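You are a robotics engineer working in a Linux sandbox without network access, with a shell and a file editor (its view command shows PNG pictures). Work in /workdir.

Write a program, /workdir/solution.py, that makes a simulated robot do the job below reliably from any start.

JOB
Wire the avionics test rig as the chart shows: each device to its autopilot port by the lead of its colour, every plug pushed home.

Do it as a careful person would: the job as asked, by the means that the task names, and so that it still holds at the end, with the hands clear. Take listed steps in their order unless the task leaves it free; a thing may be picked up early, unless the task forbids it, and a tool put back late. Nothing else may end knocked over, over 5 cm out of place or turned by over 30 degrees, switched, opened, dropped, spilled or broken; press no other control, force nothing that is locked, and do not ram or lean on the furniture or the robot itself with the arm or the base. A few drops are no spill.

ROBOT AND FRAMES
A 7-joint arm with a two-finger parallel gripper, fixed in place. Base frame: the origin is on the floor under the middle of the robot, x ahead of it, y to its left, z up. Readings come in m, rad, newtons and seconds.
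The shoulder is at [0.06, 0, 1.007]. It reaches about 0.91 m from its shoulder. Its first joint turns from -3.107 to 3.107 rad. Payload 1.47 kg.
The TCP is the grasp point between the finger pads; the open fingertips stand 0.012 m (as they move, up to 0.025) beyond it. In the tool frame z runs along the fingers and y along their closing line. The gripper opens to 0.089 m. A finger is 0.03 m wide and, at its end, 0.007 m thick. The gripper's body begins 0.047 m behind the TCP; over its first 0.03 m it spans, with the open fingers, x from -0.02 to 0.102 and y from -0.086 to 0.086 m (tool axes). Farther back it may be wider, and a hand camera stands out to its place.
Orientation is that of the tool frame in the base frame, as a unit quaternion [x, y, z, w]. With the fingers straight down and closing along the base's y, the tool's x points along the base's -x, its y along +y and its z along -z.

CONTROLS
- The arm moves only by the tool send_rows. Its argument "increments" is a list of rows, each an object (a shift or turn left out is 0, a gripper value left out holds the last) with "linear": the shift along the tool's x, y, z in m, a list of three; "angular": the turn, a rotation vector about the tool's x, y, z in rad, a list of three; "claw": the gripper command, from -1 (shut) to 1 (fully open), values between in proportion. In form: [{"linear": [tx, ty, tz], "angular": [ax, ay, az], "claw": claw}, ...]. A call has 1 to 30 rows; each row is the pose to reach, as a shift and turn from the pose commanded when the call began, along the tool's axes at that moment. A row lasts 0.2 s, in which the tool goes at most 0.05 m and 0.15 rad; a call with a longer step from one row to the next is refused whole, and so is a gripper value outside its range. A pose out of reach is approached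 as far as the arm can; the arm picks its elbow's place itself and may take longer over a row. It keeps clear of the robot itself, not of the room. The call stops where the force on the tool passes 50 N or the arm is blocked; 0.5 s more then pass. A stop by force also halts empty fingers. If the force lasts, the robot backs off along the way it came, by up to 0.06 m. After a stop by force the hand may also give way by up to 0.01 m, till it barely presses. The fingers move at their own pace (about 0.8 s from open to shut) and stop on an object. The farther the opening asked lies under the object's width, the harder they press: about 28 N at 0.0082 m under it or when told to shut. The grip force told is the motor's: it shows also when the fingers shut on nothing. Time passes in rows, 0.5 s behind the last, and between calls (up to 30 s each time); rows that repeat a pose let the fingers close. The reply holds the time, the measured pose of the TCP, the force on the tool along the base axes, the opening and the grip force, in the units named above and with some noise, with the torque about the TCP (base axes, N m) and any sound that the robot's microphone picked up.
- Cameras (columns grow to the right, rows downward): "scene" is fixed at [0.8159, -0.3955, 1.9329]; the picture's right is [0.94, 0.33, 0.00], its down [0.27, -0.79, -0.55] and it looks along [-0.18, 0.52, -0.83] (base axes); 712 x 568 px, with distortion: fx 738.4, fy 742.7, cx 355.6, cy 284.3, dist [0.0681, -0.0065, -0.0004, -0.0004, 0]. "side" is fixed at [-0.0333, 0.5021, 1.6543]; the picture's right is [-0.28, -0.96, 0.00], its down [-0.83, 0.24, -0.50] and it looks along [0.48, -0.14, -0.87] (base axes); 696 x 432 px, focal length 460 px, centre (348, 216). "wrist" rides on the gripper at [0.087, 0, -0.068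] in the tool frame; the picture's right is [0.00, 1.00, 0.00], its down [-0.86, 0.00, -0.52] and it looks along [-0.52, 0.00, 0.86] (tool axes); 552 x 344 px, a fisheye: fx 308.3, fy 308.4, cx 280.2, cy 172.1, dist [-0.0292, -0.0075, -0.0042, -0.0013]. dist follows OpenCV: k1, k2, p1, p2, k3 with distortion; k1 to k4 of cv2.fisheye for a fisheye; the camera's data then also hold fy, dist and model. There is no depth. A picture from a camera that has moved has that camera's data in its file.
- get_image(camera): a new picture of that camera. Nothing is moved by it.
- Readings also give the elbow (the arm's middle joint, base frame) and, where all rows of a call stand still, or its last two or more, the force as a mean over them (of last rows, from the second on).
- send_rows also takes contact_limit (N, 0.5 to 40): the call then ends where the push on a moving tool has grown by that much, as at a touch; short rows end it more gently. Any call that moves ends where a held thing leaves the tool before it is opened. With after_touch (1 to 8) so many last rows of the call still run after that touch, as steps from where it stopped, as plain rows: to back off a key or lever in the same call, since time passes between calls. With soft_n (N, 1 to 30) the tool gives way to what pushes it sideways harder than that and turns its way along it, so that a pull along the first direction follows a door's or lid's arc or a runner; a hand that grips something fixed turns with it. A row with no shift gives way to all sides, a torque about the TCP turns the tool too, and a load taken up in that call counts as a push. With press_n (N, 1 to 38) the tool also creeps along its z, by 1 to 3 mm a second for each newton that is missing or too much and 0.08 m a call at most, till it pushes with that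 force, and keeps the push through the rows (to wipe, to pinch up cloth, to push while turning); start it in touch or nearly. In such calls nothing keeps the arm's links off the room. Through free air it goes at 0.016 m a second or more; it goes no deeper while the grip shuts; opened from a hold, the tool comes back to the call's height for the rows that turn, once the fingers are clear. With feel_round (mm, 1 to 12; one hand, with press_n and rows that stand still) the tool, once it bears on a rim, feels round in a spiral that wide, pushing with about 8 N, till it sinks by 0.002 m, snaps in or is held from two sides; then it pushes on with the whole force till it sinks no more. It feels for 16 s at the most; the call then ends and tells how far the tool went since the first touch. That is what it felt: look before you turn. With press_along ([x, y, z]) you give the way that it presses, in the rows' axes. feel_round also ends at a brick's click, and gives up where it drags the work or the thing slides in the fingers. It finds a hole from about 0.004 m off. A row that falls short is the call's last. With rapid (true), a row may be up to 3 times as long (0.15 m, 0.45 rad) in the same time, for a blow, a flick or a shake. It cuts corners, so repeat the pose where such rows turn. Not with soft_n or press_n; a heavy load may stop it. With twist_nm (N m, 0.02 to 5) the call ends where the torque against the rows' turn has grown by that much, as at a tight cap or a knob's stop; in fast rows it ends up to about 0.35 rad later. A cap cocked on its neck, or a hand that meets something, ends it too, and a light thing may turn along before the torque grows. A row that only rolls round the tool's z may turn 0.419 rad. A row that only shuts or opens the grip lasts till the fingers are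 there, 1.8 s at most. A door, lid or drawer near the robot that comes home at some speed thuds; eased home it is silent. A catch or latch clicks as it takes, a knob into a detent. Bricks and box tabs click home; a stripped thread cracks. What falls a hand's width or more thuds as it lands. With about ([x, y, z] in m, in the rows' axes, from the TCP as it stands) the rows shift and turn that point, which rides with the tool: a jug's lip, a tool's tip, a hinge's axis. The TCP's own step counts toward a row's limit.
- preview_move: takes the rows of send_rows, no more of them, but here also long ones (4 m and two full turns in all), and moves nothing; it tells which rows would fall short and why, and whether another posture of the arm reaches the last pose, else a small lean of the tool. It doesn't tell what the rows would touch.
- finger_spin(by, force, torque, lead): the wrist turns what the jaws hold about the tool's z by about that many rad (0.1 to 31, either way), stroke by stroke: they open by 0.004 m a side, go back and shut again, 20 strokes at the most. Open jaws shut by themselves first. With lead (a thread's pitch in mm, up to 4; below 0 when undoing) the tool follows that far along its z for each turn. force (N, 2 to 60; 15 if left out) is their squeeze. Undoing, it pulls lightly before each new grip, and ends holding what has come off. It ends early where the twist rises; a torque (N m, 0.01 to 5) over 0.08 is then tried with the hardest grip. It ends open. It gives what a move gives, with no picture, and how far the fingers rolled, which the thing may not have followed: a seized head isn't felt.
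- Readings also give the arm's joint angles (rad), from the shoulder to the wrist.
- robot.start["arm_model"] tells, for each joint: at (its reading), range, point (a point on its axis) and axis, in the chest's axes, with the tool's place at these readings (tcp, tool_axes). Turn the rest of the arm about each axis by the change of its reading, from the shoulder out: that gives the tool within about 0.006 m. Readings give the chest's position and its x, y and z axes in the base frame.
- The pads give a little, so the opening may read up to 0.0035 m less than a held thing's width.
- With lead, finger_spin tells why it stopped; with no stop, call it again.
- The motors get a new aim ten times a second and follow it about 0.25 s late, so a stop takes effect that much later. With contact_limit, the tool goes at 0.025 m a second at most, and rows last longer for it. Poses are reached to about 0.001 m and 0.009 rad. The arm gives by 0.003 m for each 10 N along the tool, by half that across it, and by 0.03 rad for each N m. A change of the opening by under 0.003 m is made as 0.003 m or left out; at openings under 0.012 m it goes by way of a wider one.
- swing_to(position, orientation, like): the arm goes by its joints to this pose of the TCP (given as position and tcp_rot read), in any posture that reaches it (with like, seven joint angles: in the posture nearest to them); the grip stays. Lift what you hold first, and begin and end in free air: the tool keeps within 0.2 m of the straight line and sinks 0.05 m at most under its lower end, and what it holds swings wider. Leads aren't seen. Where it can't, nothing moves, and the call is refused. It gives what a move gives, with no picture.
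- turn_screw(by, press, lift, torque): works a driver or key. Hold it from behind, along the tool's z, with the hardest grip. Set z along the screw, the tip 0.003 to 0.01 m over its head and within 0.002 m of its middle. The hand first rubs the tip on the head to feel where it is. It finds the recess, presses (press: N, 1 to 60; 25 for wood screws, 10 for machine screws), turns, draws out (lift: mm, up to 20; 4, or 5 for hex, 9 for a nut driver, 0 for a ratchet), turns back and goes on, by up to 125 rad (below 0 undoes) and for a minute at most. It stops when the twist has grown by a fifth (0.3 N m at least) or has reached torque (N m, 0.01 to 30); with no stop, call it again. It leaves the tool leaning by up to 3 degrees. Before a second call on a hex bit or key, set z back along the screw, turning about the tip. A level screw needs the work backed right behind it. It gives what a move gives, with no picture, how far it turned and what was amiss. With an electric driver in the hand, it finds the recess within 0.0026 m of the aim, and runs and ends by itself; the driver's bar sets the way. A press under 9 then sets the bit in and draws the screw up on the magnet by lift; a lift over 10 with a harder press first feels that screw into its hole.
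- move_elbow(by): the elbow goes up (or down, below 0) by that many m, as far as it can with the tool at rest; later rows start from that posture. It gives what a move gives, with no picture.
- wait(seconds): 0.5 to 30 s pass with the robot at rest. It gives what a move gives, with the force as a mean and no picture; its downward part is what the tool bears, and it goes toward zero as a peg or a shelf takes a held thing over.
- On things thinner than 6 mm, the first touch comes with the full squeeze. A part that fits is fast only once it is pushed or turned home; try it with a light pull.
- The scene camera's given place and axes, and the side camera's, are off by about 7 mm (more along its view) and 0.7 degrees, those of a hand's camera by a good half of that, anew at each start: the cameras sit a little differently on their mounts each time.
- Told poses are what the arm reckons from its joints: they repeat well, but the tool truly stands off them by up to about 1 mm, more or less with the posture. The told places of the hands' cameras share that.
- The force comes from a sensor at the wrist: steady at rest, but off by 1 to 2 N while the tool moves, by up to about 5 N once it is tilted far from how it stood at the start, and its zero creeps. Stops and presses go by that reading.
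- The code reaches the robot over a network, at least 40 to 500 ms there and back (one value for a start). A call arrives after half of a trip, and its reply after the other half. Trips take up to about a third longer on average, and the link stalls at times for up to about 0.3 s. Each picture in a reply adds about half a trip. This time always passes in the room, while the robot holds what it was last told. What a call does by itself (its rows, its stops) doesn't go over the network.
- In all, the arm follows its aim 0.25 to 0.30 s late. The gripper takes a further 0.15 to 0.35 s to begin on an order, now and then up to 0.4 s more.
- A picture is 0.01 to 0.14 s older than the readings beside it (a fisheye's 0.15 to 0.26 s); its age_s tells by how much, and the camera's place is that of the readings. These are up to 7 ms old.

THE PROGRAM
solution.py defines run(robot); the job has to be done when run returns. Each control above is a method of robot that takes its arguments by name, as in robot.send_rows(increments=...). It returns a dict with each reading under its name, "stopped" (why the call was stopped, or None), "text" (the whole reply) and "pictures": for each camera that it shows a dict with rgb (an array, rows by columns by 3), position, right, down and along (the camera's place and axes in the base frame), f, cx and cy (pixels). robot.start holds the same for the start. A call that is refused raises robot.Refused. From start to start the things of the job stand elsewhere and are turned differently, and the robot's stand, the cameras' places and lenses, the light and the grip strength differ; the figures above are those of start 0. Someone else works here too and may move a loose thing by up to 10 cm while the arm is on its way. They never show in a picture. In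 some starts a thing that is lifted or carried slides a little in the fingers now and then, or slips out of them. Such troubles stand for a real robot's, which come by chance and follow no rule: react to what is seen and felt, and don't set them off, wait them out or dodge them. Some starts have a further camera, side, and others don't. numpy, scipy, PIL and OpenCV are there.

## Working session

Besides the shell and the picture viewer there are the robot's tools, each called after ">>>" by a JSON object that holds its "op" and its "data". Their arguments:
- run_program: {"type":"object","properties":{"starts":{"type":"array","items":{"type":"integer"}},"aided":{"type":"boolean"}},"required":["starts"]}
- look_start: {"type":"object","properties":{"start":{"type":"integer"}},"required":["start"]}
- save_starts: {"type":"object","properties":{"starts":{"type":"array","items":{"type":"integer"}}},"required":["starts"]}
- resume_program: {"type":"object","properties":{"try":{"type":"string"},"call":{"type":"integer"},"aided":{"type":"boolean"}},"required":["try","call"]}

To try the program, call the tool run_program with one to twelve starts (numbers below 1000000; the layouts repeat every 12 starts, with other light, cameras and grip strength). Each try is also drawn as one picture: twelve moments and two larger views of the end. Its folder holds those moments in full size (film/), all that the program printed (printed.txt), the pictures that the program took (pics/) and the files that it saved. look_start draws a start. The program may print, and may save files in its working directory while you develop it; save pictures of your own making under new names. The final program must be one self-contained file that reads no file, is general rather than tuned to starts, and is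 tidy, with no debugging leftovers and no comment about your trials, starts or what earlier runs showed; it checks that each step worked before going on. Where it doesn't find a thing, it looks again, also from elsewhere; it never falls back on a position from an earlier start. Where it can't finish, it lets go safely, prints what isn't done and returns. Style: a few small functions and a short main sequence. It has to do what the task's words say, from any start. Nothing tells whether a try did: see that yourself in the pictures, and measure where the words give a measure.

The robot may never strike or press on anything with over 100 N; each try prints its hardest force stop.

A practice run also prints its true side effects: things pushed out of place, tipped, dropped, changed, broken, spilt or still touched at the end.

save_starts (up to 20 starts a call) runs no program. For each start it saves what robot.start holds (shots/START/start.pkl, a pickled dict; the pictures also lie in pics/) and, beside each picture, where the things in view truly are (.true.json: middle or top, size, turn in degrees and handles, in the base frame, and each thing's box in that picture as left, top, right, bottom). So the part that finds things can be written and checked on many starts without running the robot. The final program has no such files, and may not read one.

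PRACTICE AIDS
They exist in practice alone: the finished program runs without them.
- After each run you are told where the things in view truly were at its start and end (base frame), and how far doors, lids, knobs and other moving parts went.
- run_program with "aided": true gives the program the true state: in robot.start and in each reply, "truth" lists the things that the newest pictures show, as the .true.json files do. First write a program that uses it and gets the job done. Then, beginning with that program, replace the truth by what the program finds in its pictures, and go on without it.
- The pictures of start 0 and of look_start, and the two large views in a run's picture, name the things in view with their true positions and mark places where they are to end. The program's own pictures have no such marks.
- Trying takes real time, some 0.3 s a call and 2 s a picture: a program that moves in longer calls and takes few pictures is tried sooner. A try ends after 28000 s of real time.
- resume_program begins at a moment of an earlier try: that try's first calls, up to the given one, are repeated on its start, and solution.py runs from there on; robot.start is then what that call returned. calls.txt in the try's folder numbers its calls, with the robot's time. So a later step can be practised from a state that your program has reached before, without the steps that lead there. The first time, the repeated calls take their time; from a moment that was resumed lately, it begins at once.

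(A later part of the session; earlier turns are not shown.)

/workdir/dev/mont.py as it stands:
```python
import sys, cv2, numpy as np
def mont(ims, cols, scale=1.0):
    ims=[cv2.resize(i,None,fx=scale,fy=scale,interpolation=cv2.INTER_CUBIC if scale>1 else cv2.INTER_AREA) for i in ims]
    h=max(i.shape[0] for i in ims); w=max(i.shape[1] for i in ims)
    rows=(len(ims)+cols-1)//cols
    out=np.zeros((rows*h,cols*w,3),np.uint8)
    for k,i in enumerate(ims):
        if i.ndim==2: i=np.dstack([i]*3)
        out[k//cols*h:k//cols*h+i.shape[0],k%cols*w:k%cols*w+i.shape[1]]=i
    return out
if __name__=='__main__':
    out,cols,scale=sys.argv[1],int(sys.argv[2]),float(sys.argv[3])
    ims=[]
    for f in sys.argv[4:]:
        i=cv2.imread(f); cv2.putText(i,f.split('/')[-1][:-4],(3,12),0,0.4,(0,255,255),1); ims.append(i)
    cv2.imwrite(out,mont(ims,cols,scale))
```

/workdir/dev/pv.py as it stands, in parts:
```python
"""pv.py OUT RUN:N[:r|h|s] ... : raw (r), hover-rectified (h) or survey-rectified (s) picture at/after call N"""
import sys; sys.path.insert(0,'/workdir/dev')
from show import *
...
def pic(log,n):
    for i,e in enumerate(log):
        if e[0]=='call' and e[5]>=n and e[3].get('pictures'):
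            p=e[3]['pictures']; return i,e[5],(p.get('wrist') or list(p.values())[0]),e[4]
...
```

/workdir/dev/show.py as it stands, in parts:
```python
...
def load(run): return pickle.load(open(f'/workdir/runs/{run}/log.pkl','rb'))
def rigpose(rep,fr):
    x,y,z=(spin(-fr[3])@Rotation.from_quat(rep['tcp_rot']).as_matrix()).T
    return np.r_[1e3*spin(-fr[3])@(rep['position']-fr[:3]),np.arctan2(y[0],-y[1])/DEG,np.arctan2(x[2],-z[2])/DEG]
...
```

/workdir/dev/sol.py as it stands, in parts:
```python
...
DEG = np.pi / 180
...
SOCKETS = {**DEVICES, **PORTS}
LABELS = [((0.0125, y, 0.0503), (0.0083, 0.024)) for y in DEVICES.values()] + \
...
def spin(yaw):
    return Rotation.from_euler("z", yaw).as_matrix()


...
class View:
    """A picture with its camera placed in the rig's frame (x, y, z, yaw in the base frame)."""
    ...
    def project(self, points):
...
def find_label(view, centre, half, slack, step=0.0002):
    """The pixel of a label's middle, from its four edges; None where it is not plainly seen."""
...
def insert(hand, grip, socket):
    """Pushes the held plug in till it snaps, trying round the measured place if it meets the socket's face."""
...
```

View /workdir/tmp/a.png

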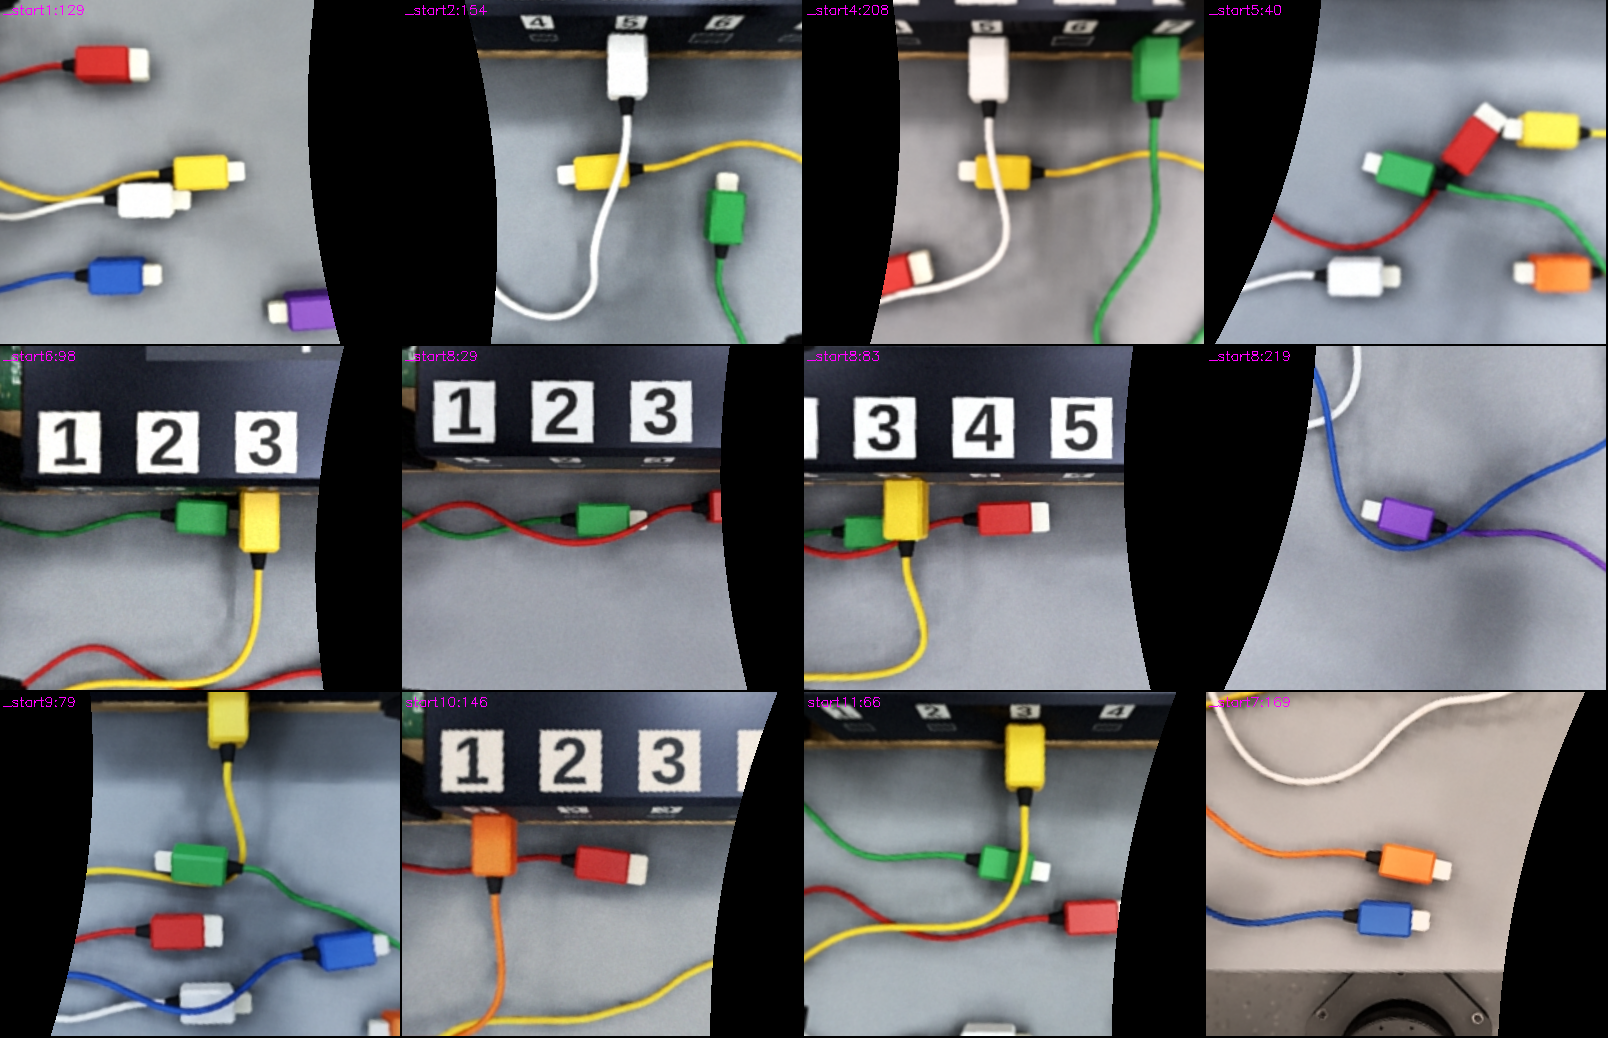

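```bash
cd /workdir && cat > tmp/v.py <<'E'
import sys; sys.path.insert(0,'/workdir/dev')
from pv import *
ims=[]
for run,ns in (('009_start2',(39,56,74,146)),('009_start10',(58,76,98,230)),('009_start0',(39,93)),('009_start11',(141,160))):
    log=load(run)
    for n in ns:
        i,n,p,(fr,mo)=pic(log,n-1)
        im=cv2.resize(p['rgb'][90:250,200:360],None,fx=2.5,fy=2.5,interpolation=cv2.INTER_CUBIC)
        cv2.putText(im,'%s:%d'%(run[-7:],n),(3,14),0,0.45,(255,0,255),1); ims.append(im)
cv2.imwrite('tmp/a.png',mont(ims,4)[...,::-1])
E
python tmp/v.py; python dev/show.py 009_start2 75 80;python dev/show.py 009_start2 146 150; python dev/show.py 009_start10 58 62;  python dev/show.py 009_start10 76 80
```

```text
  75 154s -35.1 -108.1 55.6 -0.1 6.2 w16.0 F -0 0 0 J3=-0.2     
  76 157s -17.3 -108.6 55.0 0.0 4.9 w16.0 F -21 2 7 J3=-0.1 lim24   snap 
! insert a pose is out of the arm's reach
> set_down g(-94,-87,18°,1.49) [-0.1021 -0.0896 0.0311 0.3142 0.1047]
  77 160s -77.9 -92.8 54.8 0.1 7.0 w16.0 F 0 0 0 J3=-0.1    pop 
! set_down a pose is out of the arm's reach
> let_go 
  78 161s -78.6 -93.3 54.8 0.0 6.9 w24.1 F 0 0 0 J3=-0.1     
  79 162s -79.1 -93.6 150.4 0.0 7.0 w24.1 F 0 0 0 J3=-0.2     
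  80 165s -139.9 -0.7 299.6 0.0 15.1 w24.1 F 0 0 0 J3=-0.1  swing_to   
  146 293s -15.2 -107.5 56.4 0.0 5.2 w16.0 F -15 2 7 J3=-0.1 lim24    
! insert a pose is out of the arm's reach
> set_down g(-52,82,42°,1.48) [-0.0583 0.0763 0.0309 0.7330 0.1047]
  147 296s -81.5 -101.0 54.8 0.1 6.9 w16.0 F 0 0 0 J3=-0.1     
! set_down a pose is out of the arm's reach
> let_go 
  148 297s -81.4 -101.2 55.0 0.1 6.9 w24.1 F 0 0 0 J3=-0.1     
  149 299s -81.7 -101.2 149.9 0.0 7.0 w24.1 F 0 0 0 J3=-0.1     
  150 300s -139.7 0.9 300.4 -0.1 15.1 w24.1 F 0 0 1 J3=-0.1  swing_to   
  58 143s -36.0 107.7 56.0 0.1 6.0 w16.1 F 0 -0 0 J3=0.1     
  59 147s -15.2 108.1 54.6 0.2 5.2 w16.1 F -13 -1 4 J3=0.1 lim24    
  60 149s -14.8 108.1 54.8 0.1 4.4 w16.1 F -37 -1 14 J3=0.1 lim36    
! insert a pose is out of the arm's reach
> set_down o(-105,2,-102°,1.40) [-0.1032 0.0103 0.0309 -1.7802 0.1047]
  61 152s -87.8 104.0 53.5 -0.1 8.6 w16.1 F -0 0 -0 J3=0.1     
! set_down a pose is out of the arm's reach
> let_go 
  62 154s -87.8 104.0 53.4 0.0 8.5 w23.9 F -0 -0 -0 J3=0.1     
  76 pic
< fit_rig [0.4393 -0.4199 0.7298 -0.7864] [0.0036 -0.0007 0.0014 0.0107 0.0036 0.0022]
  77 180s -35.7 107.4 56.4 -0.2 6.1 w16.1 F -0 -0 -0 J3=0.1     
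  78 184s -18.6 108.3 53.8 -0.0 4.6 w16.1 F -20 -0 6 J3=0.1 lim24   snap 
! insert a pose is out of the arm's reach
> set_down o(-83,103,-18°,1.36) [-0.0911 0.1056 0.0314 -0.3142 0.1047]
  79 186s -85.7 157.6 54.6 0.0 7.5 w16.1 F 0 0 -0 J3=0.1    pop 
! set_down a pose is out of the arm's reach
> let_go 
  80 188s -85.5 157.7 54.6 0.0 7.5 w23.9 F 0 -0 0 J3=0.1     
```

View /workdir/tmp/a.png

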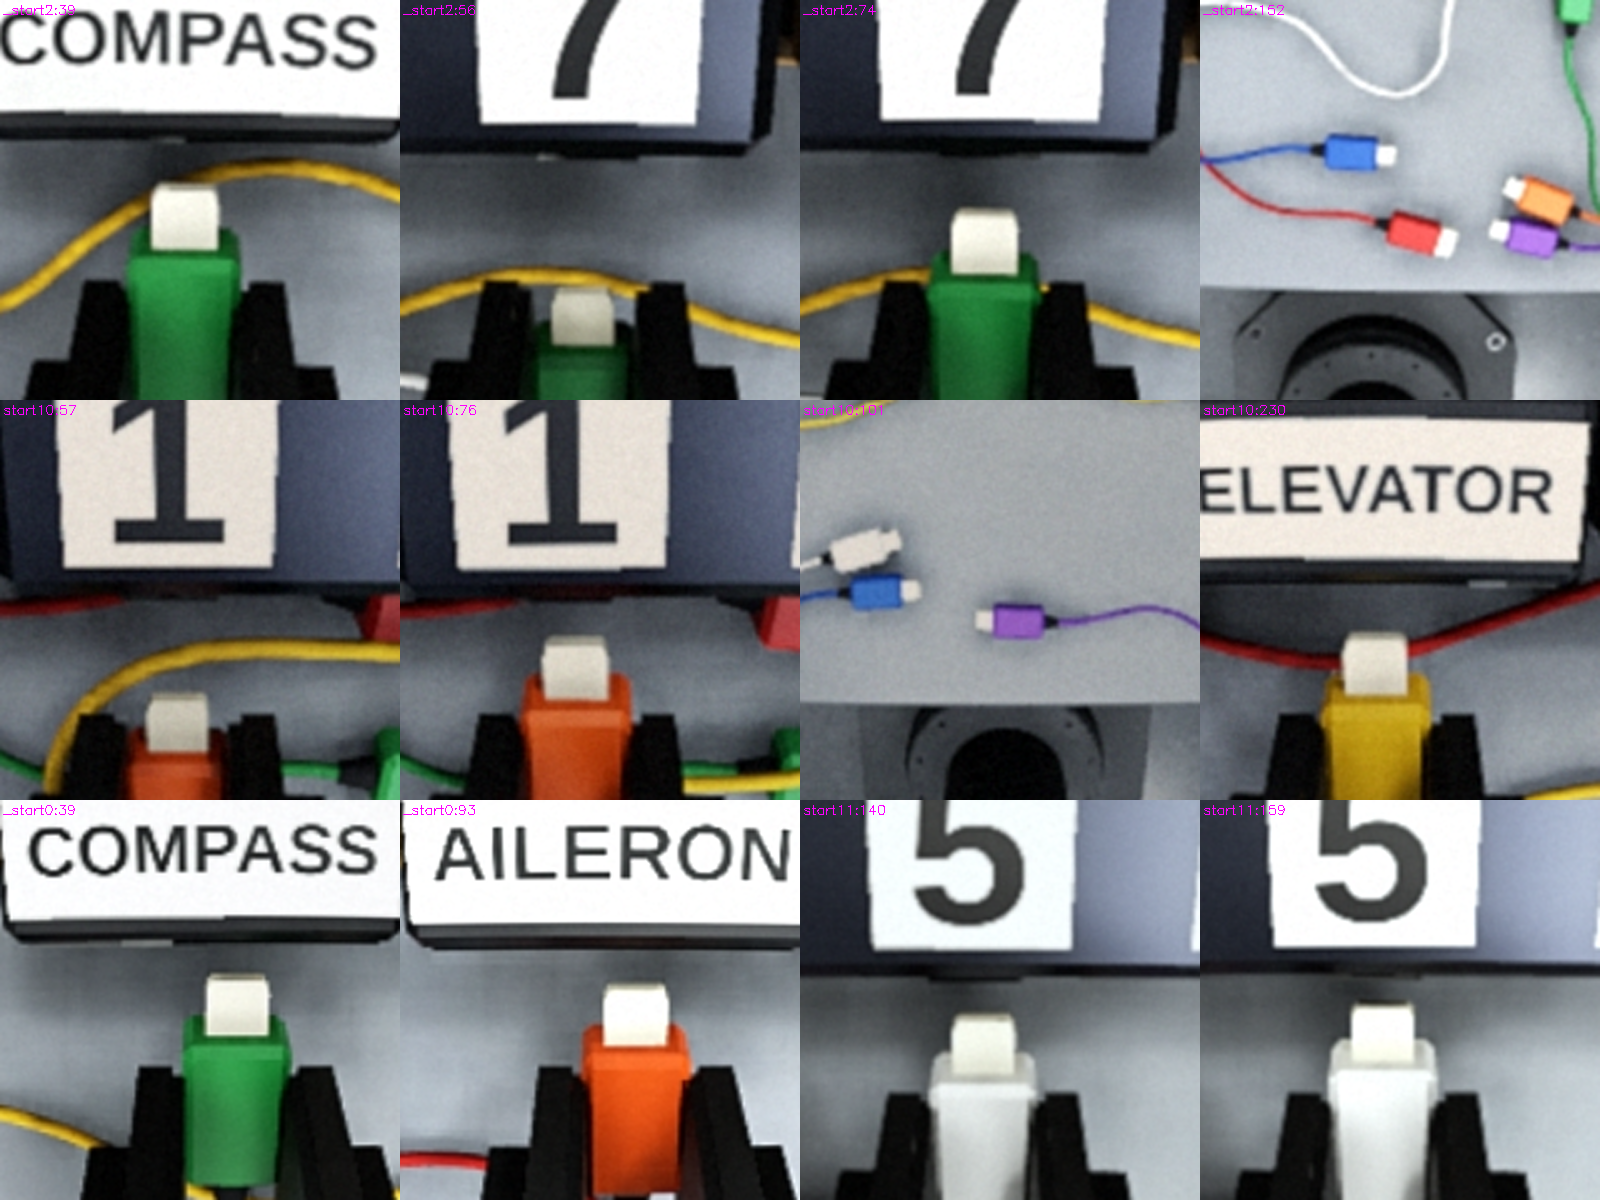

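```bash
cd /workdir && cat > tmp/v.py <<'E'
import sys; sys.path.insert(0,'/workdir/dev')
from pv import *
for s in range(12):
    log=load('009_start%d'%s); out=[]; ff=[]
    for e in log:
        if e[0]=='out' and e[1]=='plan_grasp': off=e[2][2]
        if e[0]=='call' and e[2].get('contact_limit',0)>20 and s:
            r=e[3]; ff.append(r['finger_force'])
            out.append('%.1f/%.0f%s%s'%(rigpose(r,e[4][0])[0],-(spin(-e[4][0][3])@r['wrist_force'])[0],'' if r['stopped'] else 'n','' if off==0 else '(%d)'%(off*1e3)))
    if ff: print(s,'grip %.1f'%np.mean(ff),*out)
log=load('009_start2')
for e in log:
    if e[0]=='call' and e[5] in(41,58): print({k:v for k,v in e[3].items() if k not in('pictures','truth')})
print(pickle.load(open('tmp/rigs.pkl','rb')))
E
python tmp/v.py 2>&1 | cut -c1-900 | head -20; grep -h -o "reach[^.]*\." runs/00[3-8]*/printed.txt | sort | uniq -c | head
```

```text
1 grip 28.0 -21.9/-6 -23.6/4 -23.0/3(32) -21.8/-7 -22.5/3
2 grip 27.9 -20.9/1 -15.3/15n(16) -17.3/21n(8) -16.3/18n(8) -20.2/1 -20.3/-0 -15.2/15n(24)
3 grip 28.0 -22.4/3 -24.4/2 -23.0/4
4 grip 27.7 -21.7/4 -22.8/4(16) -22.4/3(16) -22.3/3 -21.4/3 -23.9/4 -20.9/4 -22.7/2 -24.0/-4 -20.9/2 -20.7/4
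5 grip 27.9 -23.6/2 -25.3/3 -18.6/28n -21.3/2 -21.5/3 -23.5/2 -25.3/-4(16) -20.8/29n(16)
6 grip 28.0 -22.5/3 -23.3/1 -23.7/-5 -26.8/-1 -22.2/2 -26.2/-3 -22.5/3 -22.9/3 -23.5/3 -23.2/1 -22.0/2 -21.8/3
7 grip 27.8 -21.6/-5 -21.5/3 -20.8/1 -19.6/2(8) -20.9/0 -20.5/3 -20.7/-3 -20.5/0 -20.3/3 -20.2/1 -20.2/3 -19.0/2
8 grip 27.8 -23.8/3 -19.2/2 -23.8/3 -20.9/3 -21.6/-9 -21.9/2(-16) -20.8/3 -22.7/4
9 grip 27.9 -20.6/3 -18.6/3 -17.6/3(-8)
10 grip 27.9 -22.5/-4 -15.2/13n(16) -14.8/37n(16) -18.6/20n(8) -21.8/3(8) -19.1/3 -21.0/3(8) -20.3/-6 -21.5/3 -18.6/19n(32)
11 grip 27.9 -23.1/1 -20.7/-3 -22.8/1 -20.6/1 -22.1/-2 -18.3/31n -22.8/-3 -20.0/32n
{'stopped': "stopped in row 14: the force on the tool changed by as much as was asked; the commanded pose now lies on the row's line, as far along as the tool got", 'time_s': 90.2, 'position': [0.6872, -0.2649, 0.7838], 'tcp_rot': [0.999, -0.001, 0.046, 0.0], 'wrist_force': [-0.9, -1.3, -0.1], 'torque': [-0.06, 0.03, -0.04], 'gripper_width': 0.016, 'finger_force': 28.0, 'joint angles': [-0.534, 0.883, 0.182, 1.302, -0.131, 0.883, -0.344], 'elbow': [0.288, -0.1241, 1.1531], "joints allow a turn about the tool's z of": [3.84, -2.967], 'chest position': [-0.0, -0.0, 1.0071], 'chest axes': [[1.0, 0.0, 0.0], [0.0, 1.0, 0.0], [0.0, 0.0, 1.0]], 'heard': 'snap', 'stopped in row 14': "the force on the tool changed by as much as was asked; the commanded pose now lies on the row's line, as far along as the tool got"}
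{'stopped': None, 'time_s': 127.5, 'position': [0.6928, -0.1422, 0.7852], 'tcp_rot': [0.999, 0.0, 0.045, -0.001], 'wrist_force': [-15.4, 2.7, 6.4], 'torque': [-0.01, 0.27, 0.09], 'gripper_width': 0.016, 'finger_force': 27.4, 'joint angles': [-0.079, 0.768, -0.19, 1.506, 0.213, 0.801, -0.353], 'elbow': [0.2989, -0.0289, 1.182], "joints allow a turn about the tool's z of": [3.84, -3.316], 'chest position': [-0.0004, 0.0001, 1.0071], 'chest axes': [[1.0, 0.0, 0.0005], [0.0, 1.0, -0.0001], [-0.0005, 0.0001, 1.0]]}
{0: (np.float64(0.8028514559173916), array([0.60396109, 0.40516787, 0.        ])), 1: (np.float64(0.767944870877505), array([0.5918371 , 0.35883541, 0.        ])), 2: (np.float64(0.0), array([ 0.708, -0.024,  0.   ])), 3: (np.float64(0.0), array([ 0.573, -0.015,  0.   ])), 4: (np.float64(0.0), array([0.66 , 0.033, 0.   ])), 5: (np.float64(0.0), array([0.543, 0.045, 0.   ])), 6: (np.float64(-0.7853981633974483), array([ 0.44759859, -0.49426764,  0.        ])), 7: (np.float64(0.7853981633974483), array([0.53457273, 0.41577879, 0.        ])), 8: (np.float64(0.017453292519943295), array([ 0.69083734, -0.04194962,  0.        ])), 9: (np.float64(0.0), array([ 0.708, -0.03 ,  0.   ])), 10: (np.float64(-0.7853981633974483), array([ 0.43911331, -0.43487067,  0.        ])), 11: (np.float64(0.0), array([ 0.672, -0.039,  0.   ]))}
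      2 reach, approached as far as the arm can: row 3 (row 3: joint 1, 6 at its end (1 is at the shoulder); short by 0.
      1 reaches the last pose from here)', 'truth': [{'name': 'orange lead', 'centre': [0.
      1 reaches the last pose from here)', 'would fall short': 'row 2 (row 2: the arm is stretched; short by 0.
```

```bash
cd /workdir && cat > tmp/c.py <<'E'
import sys; sys.path.insert(0,'/workdir/dev')
from pv import *
log=load('009_start0')
pics=[e[3]['pictures']['wrist'] for e in log if e[0]=='call' and e[3].get('pictures') and e[5]<=14]
fits=[e[2] for e in log if e[0]=='out' and e[1]=='fit_rig']
ims=[]
for k in (0,2):
  fr,mo=fits[k]
  for p in pics:
    v=View(p,fr,mo); row=[]
    for c,h in LABELS:
        px=find_label(v,c,h,0.007)
        if px is not None: row.append('%.0f:%s'%(c[1]*1e3,np.round(px-v.project(np.array(c)),1)))
    print(k,*row)
cv2.imwrite('tmp/a.png',mont([p['rgb'] for p in pics],3)[...,::-1])
print({k:v for k,v in pics[0].items() if k!='rgb'})
E
python tmp/c.py
```

```text
0 165:[ 0.  -0.2] -165:[ 0.  -0.4] 108:[0. 0.] 72:[-0.   0.2] 36:[0. 0.] 0:[-0.2  0.2] -36:[ 0.  -0.2] -72:[-0.   0.2] -108:[0.2 0.2]
0 330:[0. 0.] 275:[ 0.4 -0.4] 220:[0.4 0. ] 165:[0.8 0.1] 108:[0.5 0.1] 72:[0.6 0.2]
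0
0
0 165:[-1.9 -1.7] -165:[ 1.5 -2.3] 108:[-1.9 -1.8] 72:[-1.5 -2.3] 36:[-0.9 -2.5] 0:[-0.4 -2.6] -36:[ 0.9 -2.5] -72:[ 1.2 -2.3] -108:[ 1.6 -2.1]
0
0 -165:[-0.8 -1.1] -230:[-0.  -1.6] -305:[ 0.3 -1.3] -36:[-0.7  0.2] -72:[-0.7 -0.5] -108:[-0.3 -0.3]
2 165:[ 0.3 -0.4] -165:[-0.1 -0.4] 108:[ 0.2 -0. ] 72:[0.2 0.2] 36:[ 0.2 -0. ] 0:[0. 0.] -36:[ 0.  -0.2] -72:[-0.   0.2] -108:[-0.   0.2]
2 330:[ 0.2 -0.4] 275:[ 0.4 -0.4] 220:[0.4 0. ] 165:[0.4 0. ] 108:[0.2 0.4] 72:[0.2 0.1]
2 165:[8.7 5. ] 108:[10.7  7.1] 72:[11.1  7.4] 36:[11.   7.9]
2
2 165:[-0.3  0.1] -165:[-0.3 -0.6] 108:[-0.3  0.3] 72:[-0.3  0.3] 36:[-0.3  0. ] 0:[-0.7 -0. ] -36:[0. 0.] -72:[-0.3 -0. ] -108:[-0.3 -0. ]
2 -165:[ 8.1 -6.7] -36:[  8.5 -10. ] -72:[  9.  -10.5] -108:[ 8.9 -9.2]
2 -165:[-0.4 -0.4] -230:[-0.4 -0.8] -36:[-0.   0.6] -72:[0. 0.] -108:[-0.   0.4]
{'position': array([0.6021, 0.4044, 1.0788]), 'right': array([ 7.242e-01, -6.896e-01, -6.000e-04]), 'down': array([-0.6624, -0.6958,  0.2776]), 'along': array([-0.1918, -0.2006, -0.9607]), 'f': 308.3, 'cx': 280.2, 'cy': 172.1, 'fy': 308.4, 'dist': array([-0.0292, -0.0075, -0.0042, -0.0013]), 'model': 'fisheye', 'age_s': 0.207}
```

```bash
cd /workdir && python dev/pv.py tmp/a.png 4 009_start2:47:h 009_start2:65:h 009_start2:83:h 009_start2:135:h 009_start10:48:h 009_start10:67:h 009_start10:85:h 009_start10:219:h 009_start4:302:h 009_start4:71:h 009_start5:78:h 009_start9:61:h; python dev/show.py 009_start10 49 57 | grep -v '^[<>]';python dev/show.py 009_start10 68 75 | grep -v '^[<>]'
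```

```text
  49 pic
  50 124s -107.1 -5.2 86.6 -102.1 5.8 w25.5 F -0 0 0 J3=-0.1     
  51 125s -106.8 -5.2 55.7 -102.0 5.9 w25.5 F -1 -0 -0 J3=-0.1     
  52 128s -103.4 10.7 30.7 -101.8 6.0 w25.5 F 0 -0 -0 J3=-0.1 lim3    
  53 129s -103.3 10.6 30.9 -101.8 6.0 w16.1 F -0 0 -0 J3=-0.1     
  54 131s -103.0 10.8 76.4 -101.8 6.0 w16.1 F -0 0 -0 J3=-0.2     
  55 136s -110.5 114.7 77.1 -51.3 6.3 w16.1 F -0 -0 -0 J3=0.0 lim6    
  56 141s -42.4 108.4 55.8 0.1 6.1 w16.1 F 0 0 0 J3=0.1     
  57 pic
  68 pic
  69 166s -83.1 103.0 85.6 -18.2 6.0 w26.0 F 0 0 -0 J3=0.1     
  70 167s -82.4 102.6 56.7 -18.2 6.0 w26.0 F 0 0 -0 J3=0.1     
  71 170s -90.6 105.3 31.0 -18.2 6.0 w26.0 F 1 -0 0 J3=0.0 lim3    
  72 171s -91.1 106.2 31.4 -17.7 6.0 w16.1 F 0 -0 0 J3=0.0     
  73 173s -91.0 105.7 76.9 -17.7 5.8 w16.1 F -0 -0 -1 J3=0.0     
  74 175s -91.5 109.5 77.2 -9.3 5.8 w16.1 F 0 -0 -0 J3=0.1 lim6    
  75 178s -42.1 107.9 56.2 -0.2 6.1 w16.1 F 0 0 0 J3=0.1     
```

View /workdir/tmp/a.png

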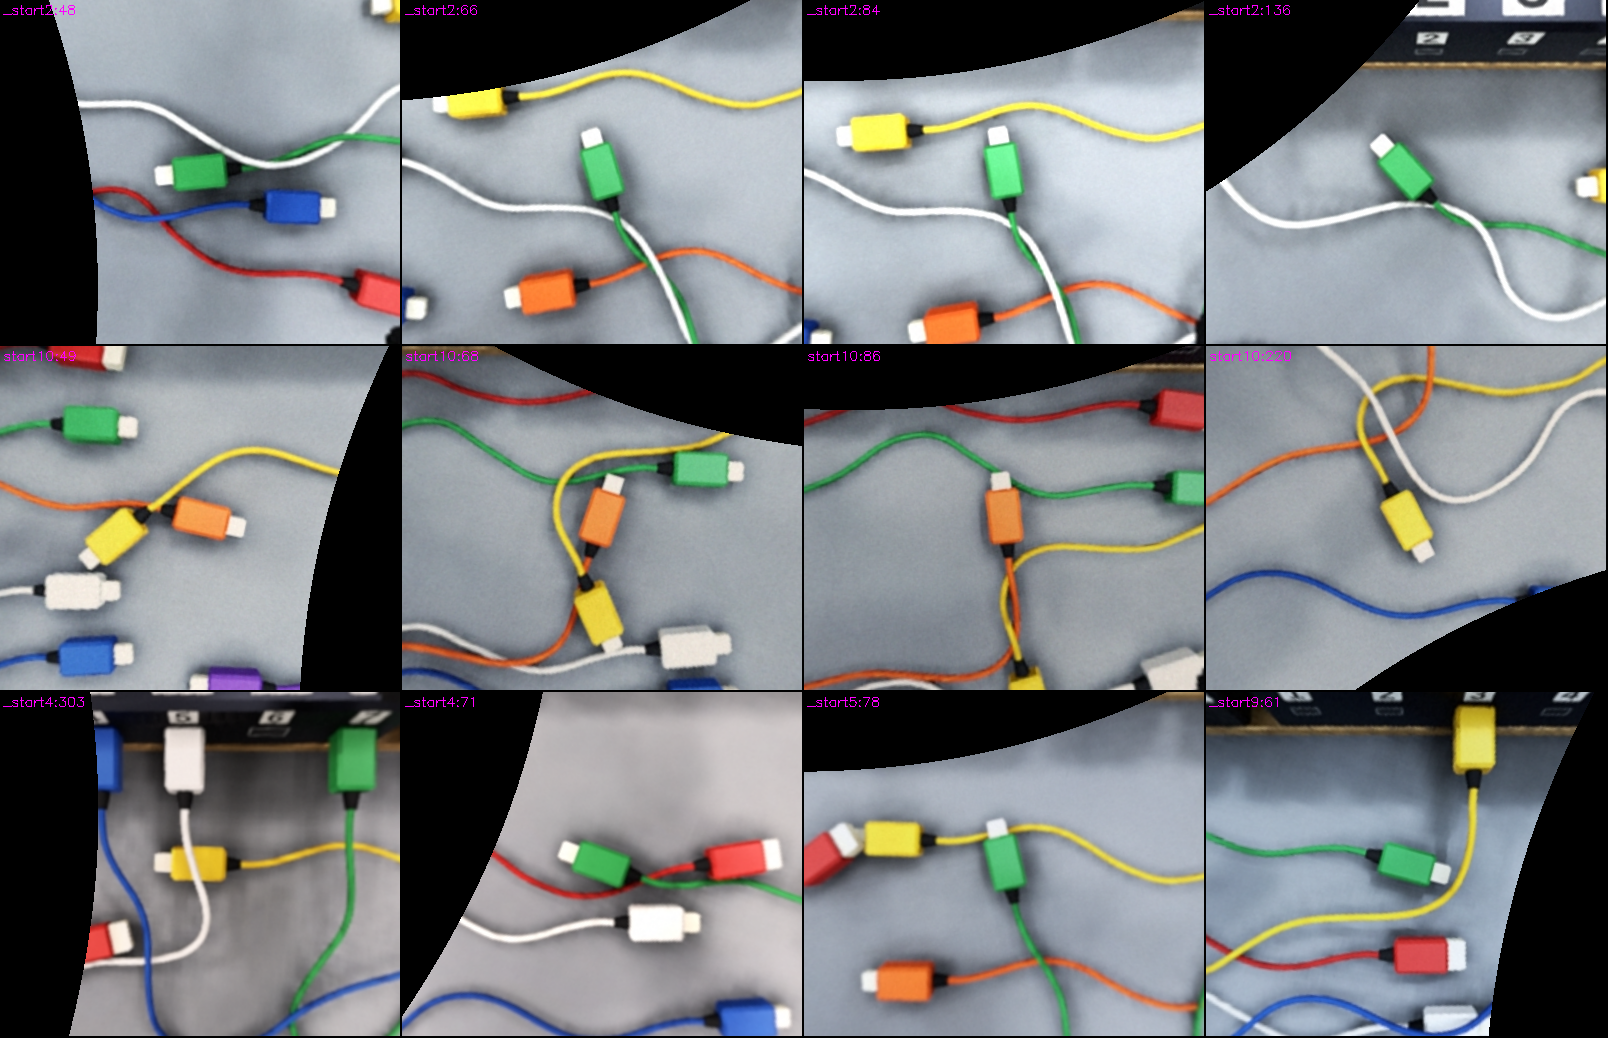

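```bash
cd /workdir && cat > tmp/v.py <<'E'
import sys; sys.path.insert(0,'/workdir/dev')
from pv import *
rows=[]
for s in range(1,12):
    log=load('009_start%d'%s); cur=None
    for e in log:
        if e[0]=='in' and e[1]=='plan_pull': a=e[2]
        if e[0]=='out' and e[1]=='plan_pull' and a[3] is not None: cur=(a[1]['plug'],a[2],a[3],e[2])
        if e[0]=='err': cur=None
        if e[0]=='out' and e[1]=='survey' and cur:
            p,sock,o,(lane,far)=cur; cur=None
            q=[q for q in e[2][1] if q['colour']==p['colour']]
            if not q: continue
            q=q[0]; rows.append((p['x'],p['y'],o['x'],o['y'],lane,far,SOCKETS[sock],q['x'],q['y'],q['yaw']))
            print(s,p['colour'][0],'%4.0f %4.0f | %4.0f %4.0f | lane %4.0f far %4.0f goal %4.0f | got %4.0f %4.0f'%tuple(1e3*np.array(rows[-1][:9])),'%4.0f'%(q['yaw']/DEG),' dx %.0f dy %.0f'%(1e3*(q['x']-lane),1e3*abs(q['y']-far)))
pickle.dump(rows,open('tmp/pulls.pkl','wb'))
E
python tmp/v.py | sort -k2,2
```

```text
4 b -189    3 | -213  362 | lane -185 far -165 goal -165 | got -218  106  111  dx -33 dy 271
6 b -227   48 | -203  414 | lane -205 far -165 goal -165 | got -218  104  111  dx -13 dy 269
7 b -209   54 | -183  413 | lane -205 far -165 goal -165 | got -216  106  111  dx -11 dy 271
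8 b -212   50 | -212  408 | lane -205 far -165 goal -165 | got -225  101  114  dx -20 dy 266
1 g  -53   -8 |  -15  349 | lane  -75 far -230 goal -230 | got  -64   76   78  dx 11 dy 306
10 g  -59   55 |  -41  414 | lane -115 far -350 goal -230 | got  -55   15   66  dx 60 dy 365
2 g  -62   47 |  -62  405 | lane -145 far -230 goal -230 | got -143   82   96  dx 2 dy 312
4 g  -57   38 |  -16  397 | lane -145 far -230 goal -230 | got -111   75   69  dx 34 dy 305
5 g  -46   25 |  -35  381 | lane -115 far -350 goal -230 | got  -92   18   75  dx 23 dy 368
7 g  -72  -53 |  -21  302 | lane -165 far -350 goal -230 | got  -84    5   66  dx 81 dy 355
9 g  -66   64 |   28  413 | lane -125 far -350 goal -230 | got  -76   49   84  dx 49 dy 399
1 o  -56  -75 |  -21 -433 | lane  -55 far  330 goal  330 | got  -63   20  -81  dx -8 dy 310
10 o  -50  -42 | -151 -387 | lane  -65 far  330 goal  330 | got -104    2 -102  dx -39 dy 328
11 o -141  -36 | -150 -395 | lane -105 far  330 goal  330 | got -131   28  -84  dx -26 dy 302
3 o -145  -44 | -147 -403 | lane -115 far  330 goal  330 | got -136   30  -87  dx -21 dy 300
4 o -120  -54 | -157 -404 | lane  -45 far  360 goal  330 | got  -88   22  -81  dx -43 dy 338
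6 o -155  -44 | -148 -404 | lane -155 far  330 goal  330 | got -181   43 -102  dx -26 dy 287
7 o -148  -69 | -144 -431 | lane -145 far  330 goal  330 | got -182   44 -102  dx -37 dy 286
8 o -141  -56 | -157 -417 | lane  -85 far  330 goal  330 | got -126   18  -93  dx -41 dy 312
4 p -205  -57 | -201 -415 | lane -165 far  340 goal  220 | got -170  -22  -63  dx -5 dy 362
6 p -200  -56 | -185 -417 | lane -145 far  220 goal  220 | got -180  -68 -102  dx -35 dy 288
7 p -194  -52 | -187 -414 | lane -135 far  340 goal  220 | got -156  -25  -66  dx -21 dy 365
10 w -131   75 | -141  422 | lane -135 far -366 goal  -36 | got -158    1   72  dx -23 dy 367
2 w  -66   32 |  -88 -257 | lane  -65 far  165 goal  165 | got -109 -154  -99  dx -44 dy 319
4 w -142   46 | -144  410 | lane -145 far -186 goal  -36 | got -140  198   84  dx 5 dy 384
6 w -152   28 | -156  385 | lane -155 far  -36 goal  -36 | got -168  253   96  dx -13 dy 289
7 w -144   31 | -143  389 | lane -145 far  -36 goal  -36 | got -157  257   93  dx -12 dy 293
8 w -145   35 | -147  391 | lane -145 far -186 goal  -36 | got -142  220   75  dx 3 dy 406
1 y -135  -54 | -127 -402 | lane -105 far  365 goal  275 | got -140   12  -87  dx -35 dy 353
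11 y  -46  -47 |  -35 -405 | lane -165 far  365 goal  275 | got -125   13  -84  dx 40 dy 352
3 y  -78  -68 |  -26 -424 | lane  -65 far  365 goal  275 | got  -47    9  -78  dx 18 dy 356
5 y  -71  -53 |  -84 -409 | lane  -45 far  365 goal  275 | got  -50   10  -72  dx -5 dy 355
6 y  -56  -77 |  -44 -434 | lane  -55 far  365 goal  275 | got  -54    7  -84  dx 1 dy 358
7 y  -60 -109 |   27 -420 | lane  -85 far  365 goal  275 | got  -49    6  -78  dx 36 dy 359
8 y  -59  -71 |   30 -428 | lane  -95 far  365 goal  275 | got  -67    7  -75  dx 28 dy 358
9 y  -44  -34 | -113 -384 | lane  -55 far  365 goal  275 | got  -86   10  -87  dx -31 dy 355
```

```bash
cd /workdir && cat > tmp/v.py <<'E'
import pickle,numpy as np
R=np.array(pickle.load(open('tmp/pulls.pkl','rb')))
px,py,ox,oy,lane,far,goal,x,y,yaw=R.T
s=abs(y-oy); ok=s>0.08
for name,cols in (('lin',[lane,ox,px,1+0*px]),('lin+s',[lane,ox,px,1+0*px,(ox-lane)*s]),('over',[lane,ox,px,1+0*px,abs(far-goal)>0.05]),('2',[lane,ox,1+0*px])):
    A=np.array(cols,float).T[ok]; w=np.linalg.lstsq(A,x[ok],rcond=None)[0]; r=A@w-x[ok]; print(name,w.round(3),(1e3*r).std().round(1),abs(1e3*r).max().round(1))
for L in (0.36,0.5,0.6,0.8):
    pred=lane+(ox-lane)*np.exp(-s/L); r=1e3*(x-pred); print(L,r.mean().round(1),r.std().round(1),r.round())
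E
python tmp/v.py; grep -o "out of reach[^}]*" runs/00[3-8]*/printed.txt | head -3 | cut -c1-400; python - <<'E'
import pickle,glob
keys=set()
for f in glob.glob('/workdir/runs/00[79]*/log.pkl'):
    for e in pickle.load(open(f,'rb')):
        if e[0]=='call':
            for k,v in e[3].items():
                kk=''.join(c for c in k if not c.isdigit())
                if kk not in keys: keys.add(kk); print(repr(k),'=',str(v)[:200] if k not in('pictures','truth') else '')
            if e[3].get('stopped'):
                kk=''.join(c for c in e[3]['stopped'] if not c.isdigit())
                if kk not in keys: keys.add(kk); print('   STOP',e[3]['stopped'])
E
```

```text
lin [ 0.629  0.402  0.016 -0.005] 14.5 39.5
lin+s [ 0.196  0.868 -0.011 -0.005 -1.191] 13.8 42.3
over [ 0.623  0.345  0.033 -0.017  0.017] 12.3 33.3
2 [ 0.636  0.411 -0.005] 14.5 39.7
0.36 -10.0 14.3 [-17. -18. -28. -32. -27.   6. -11. -19.  -9.   4. -19.   7.  -6.   7.
  -2. -12. -28. -20. -14.   2.  18. -13. -37.  -3. -20.  -9. -19.   4.
 -17. -12.  -7. -10.  36. -21.  -1. -12.]
0.5 -11.8 14.7 [-24. -22. -25. -42. -25.   2.  -8. -34.   5.   4. -16.  11. -16.  12.
  -4. -12. -29. -15. -14. -12.   1. -14. -37.   3. -23. -24. -11.   4.
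 -16.  -5. -25.   1.  27. -20. -16.  -7.]
0.6 -12.7 16.6 [-27. -24. -24. -46. -25.  -1.  -5. -41.  12.   4. -15.  14. -21.  14.
  -4. -12. -29. -13. -14. -19.  -7. -14. -37.   6. -24. -33.  -6.   5.
 -16.  -1. -34.   6.  22. -20. -25.  -4.]
0.8 -14.1 20.5 [-32. -27. -22. -53. -24.  -5.  -2. -52.  23.   4. -13.  17. -28.  18.
  -5. -12. -30.  -9. -14. -30. -18. -14. -38.  11. -26. -45.   1.   5.
 -15.   4. -48.  14.  15. -19. -37.   1.]
runs/003_start3/printed.txt:out of reach, approached as far as the arm can: row 3 (row 3: joint 1, 6 at its end (1 is at the shoulder); short by 0.013 m and 0.105 rad)
runs/003_start3/printed.txt:out of reach, approached as far as the arm can: row 3 (row 3: joint 1, 6 at its end (1 is at the shoulder); short by 0.035 m and 0.122 rad)
'stopped' = None
'time_s' = 8.2
'position' = [0.5438, 0.3117, 0.9897]
'tcp_rot' = [0.916, 0.38, 0.119, -0.049]
'wrist_force' = [0.1, -0.1, 0.0]
'torque' = [0.03, 0.02, 0.01]
'gripper_width' = 0.0888
'finger_force' = 0.0
'joint angles' = [0.471, 0.159, 0.087, 1.859, 0.058, 0.873, -0.264]
'elbow' = [0.1451, 0.0489, 1.288]
'chest position' = [-0.0002, -0.0002, 1.007]
'chest axes' = [[1.0, 0.0001, 0.0], [-0.0001, 1.0, 0.0], [0.0, 0.0, 1.0]]
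'truth' = 
'pictures' = 
"joints allow a turn about the tool's z of" = [3.316, -2.793]
'taken' = 
'mean force' = [0.0, 0.3, -0.22]
'stopped in row 8' = the force on the tool changed by as much as was asked; the commanded pose now lies on the row's line, as far along as the tool got
   STOP stopped in row 8: the force on the tool changed by as much as was asked; the commanded pose now lies on the row's line, as far along as the tool got
'heard' = snap
'stops so far' = 1, the hardest at 50 N
   STOP stopped in row 1: the force on the tool passed its limit at 50 N (the readings are from after the stop); the commanded pose is now the measured one
   STOP stopped in row 4: the held thing left the tool; the commanded pose is now the measured one
'out of reach, approached as far as the arm can' = row 3 (row 3: joint 6, 7 at its end (1 is at the shoulder); short by 0.013 m and 0.087 rad)
```

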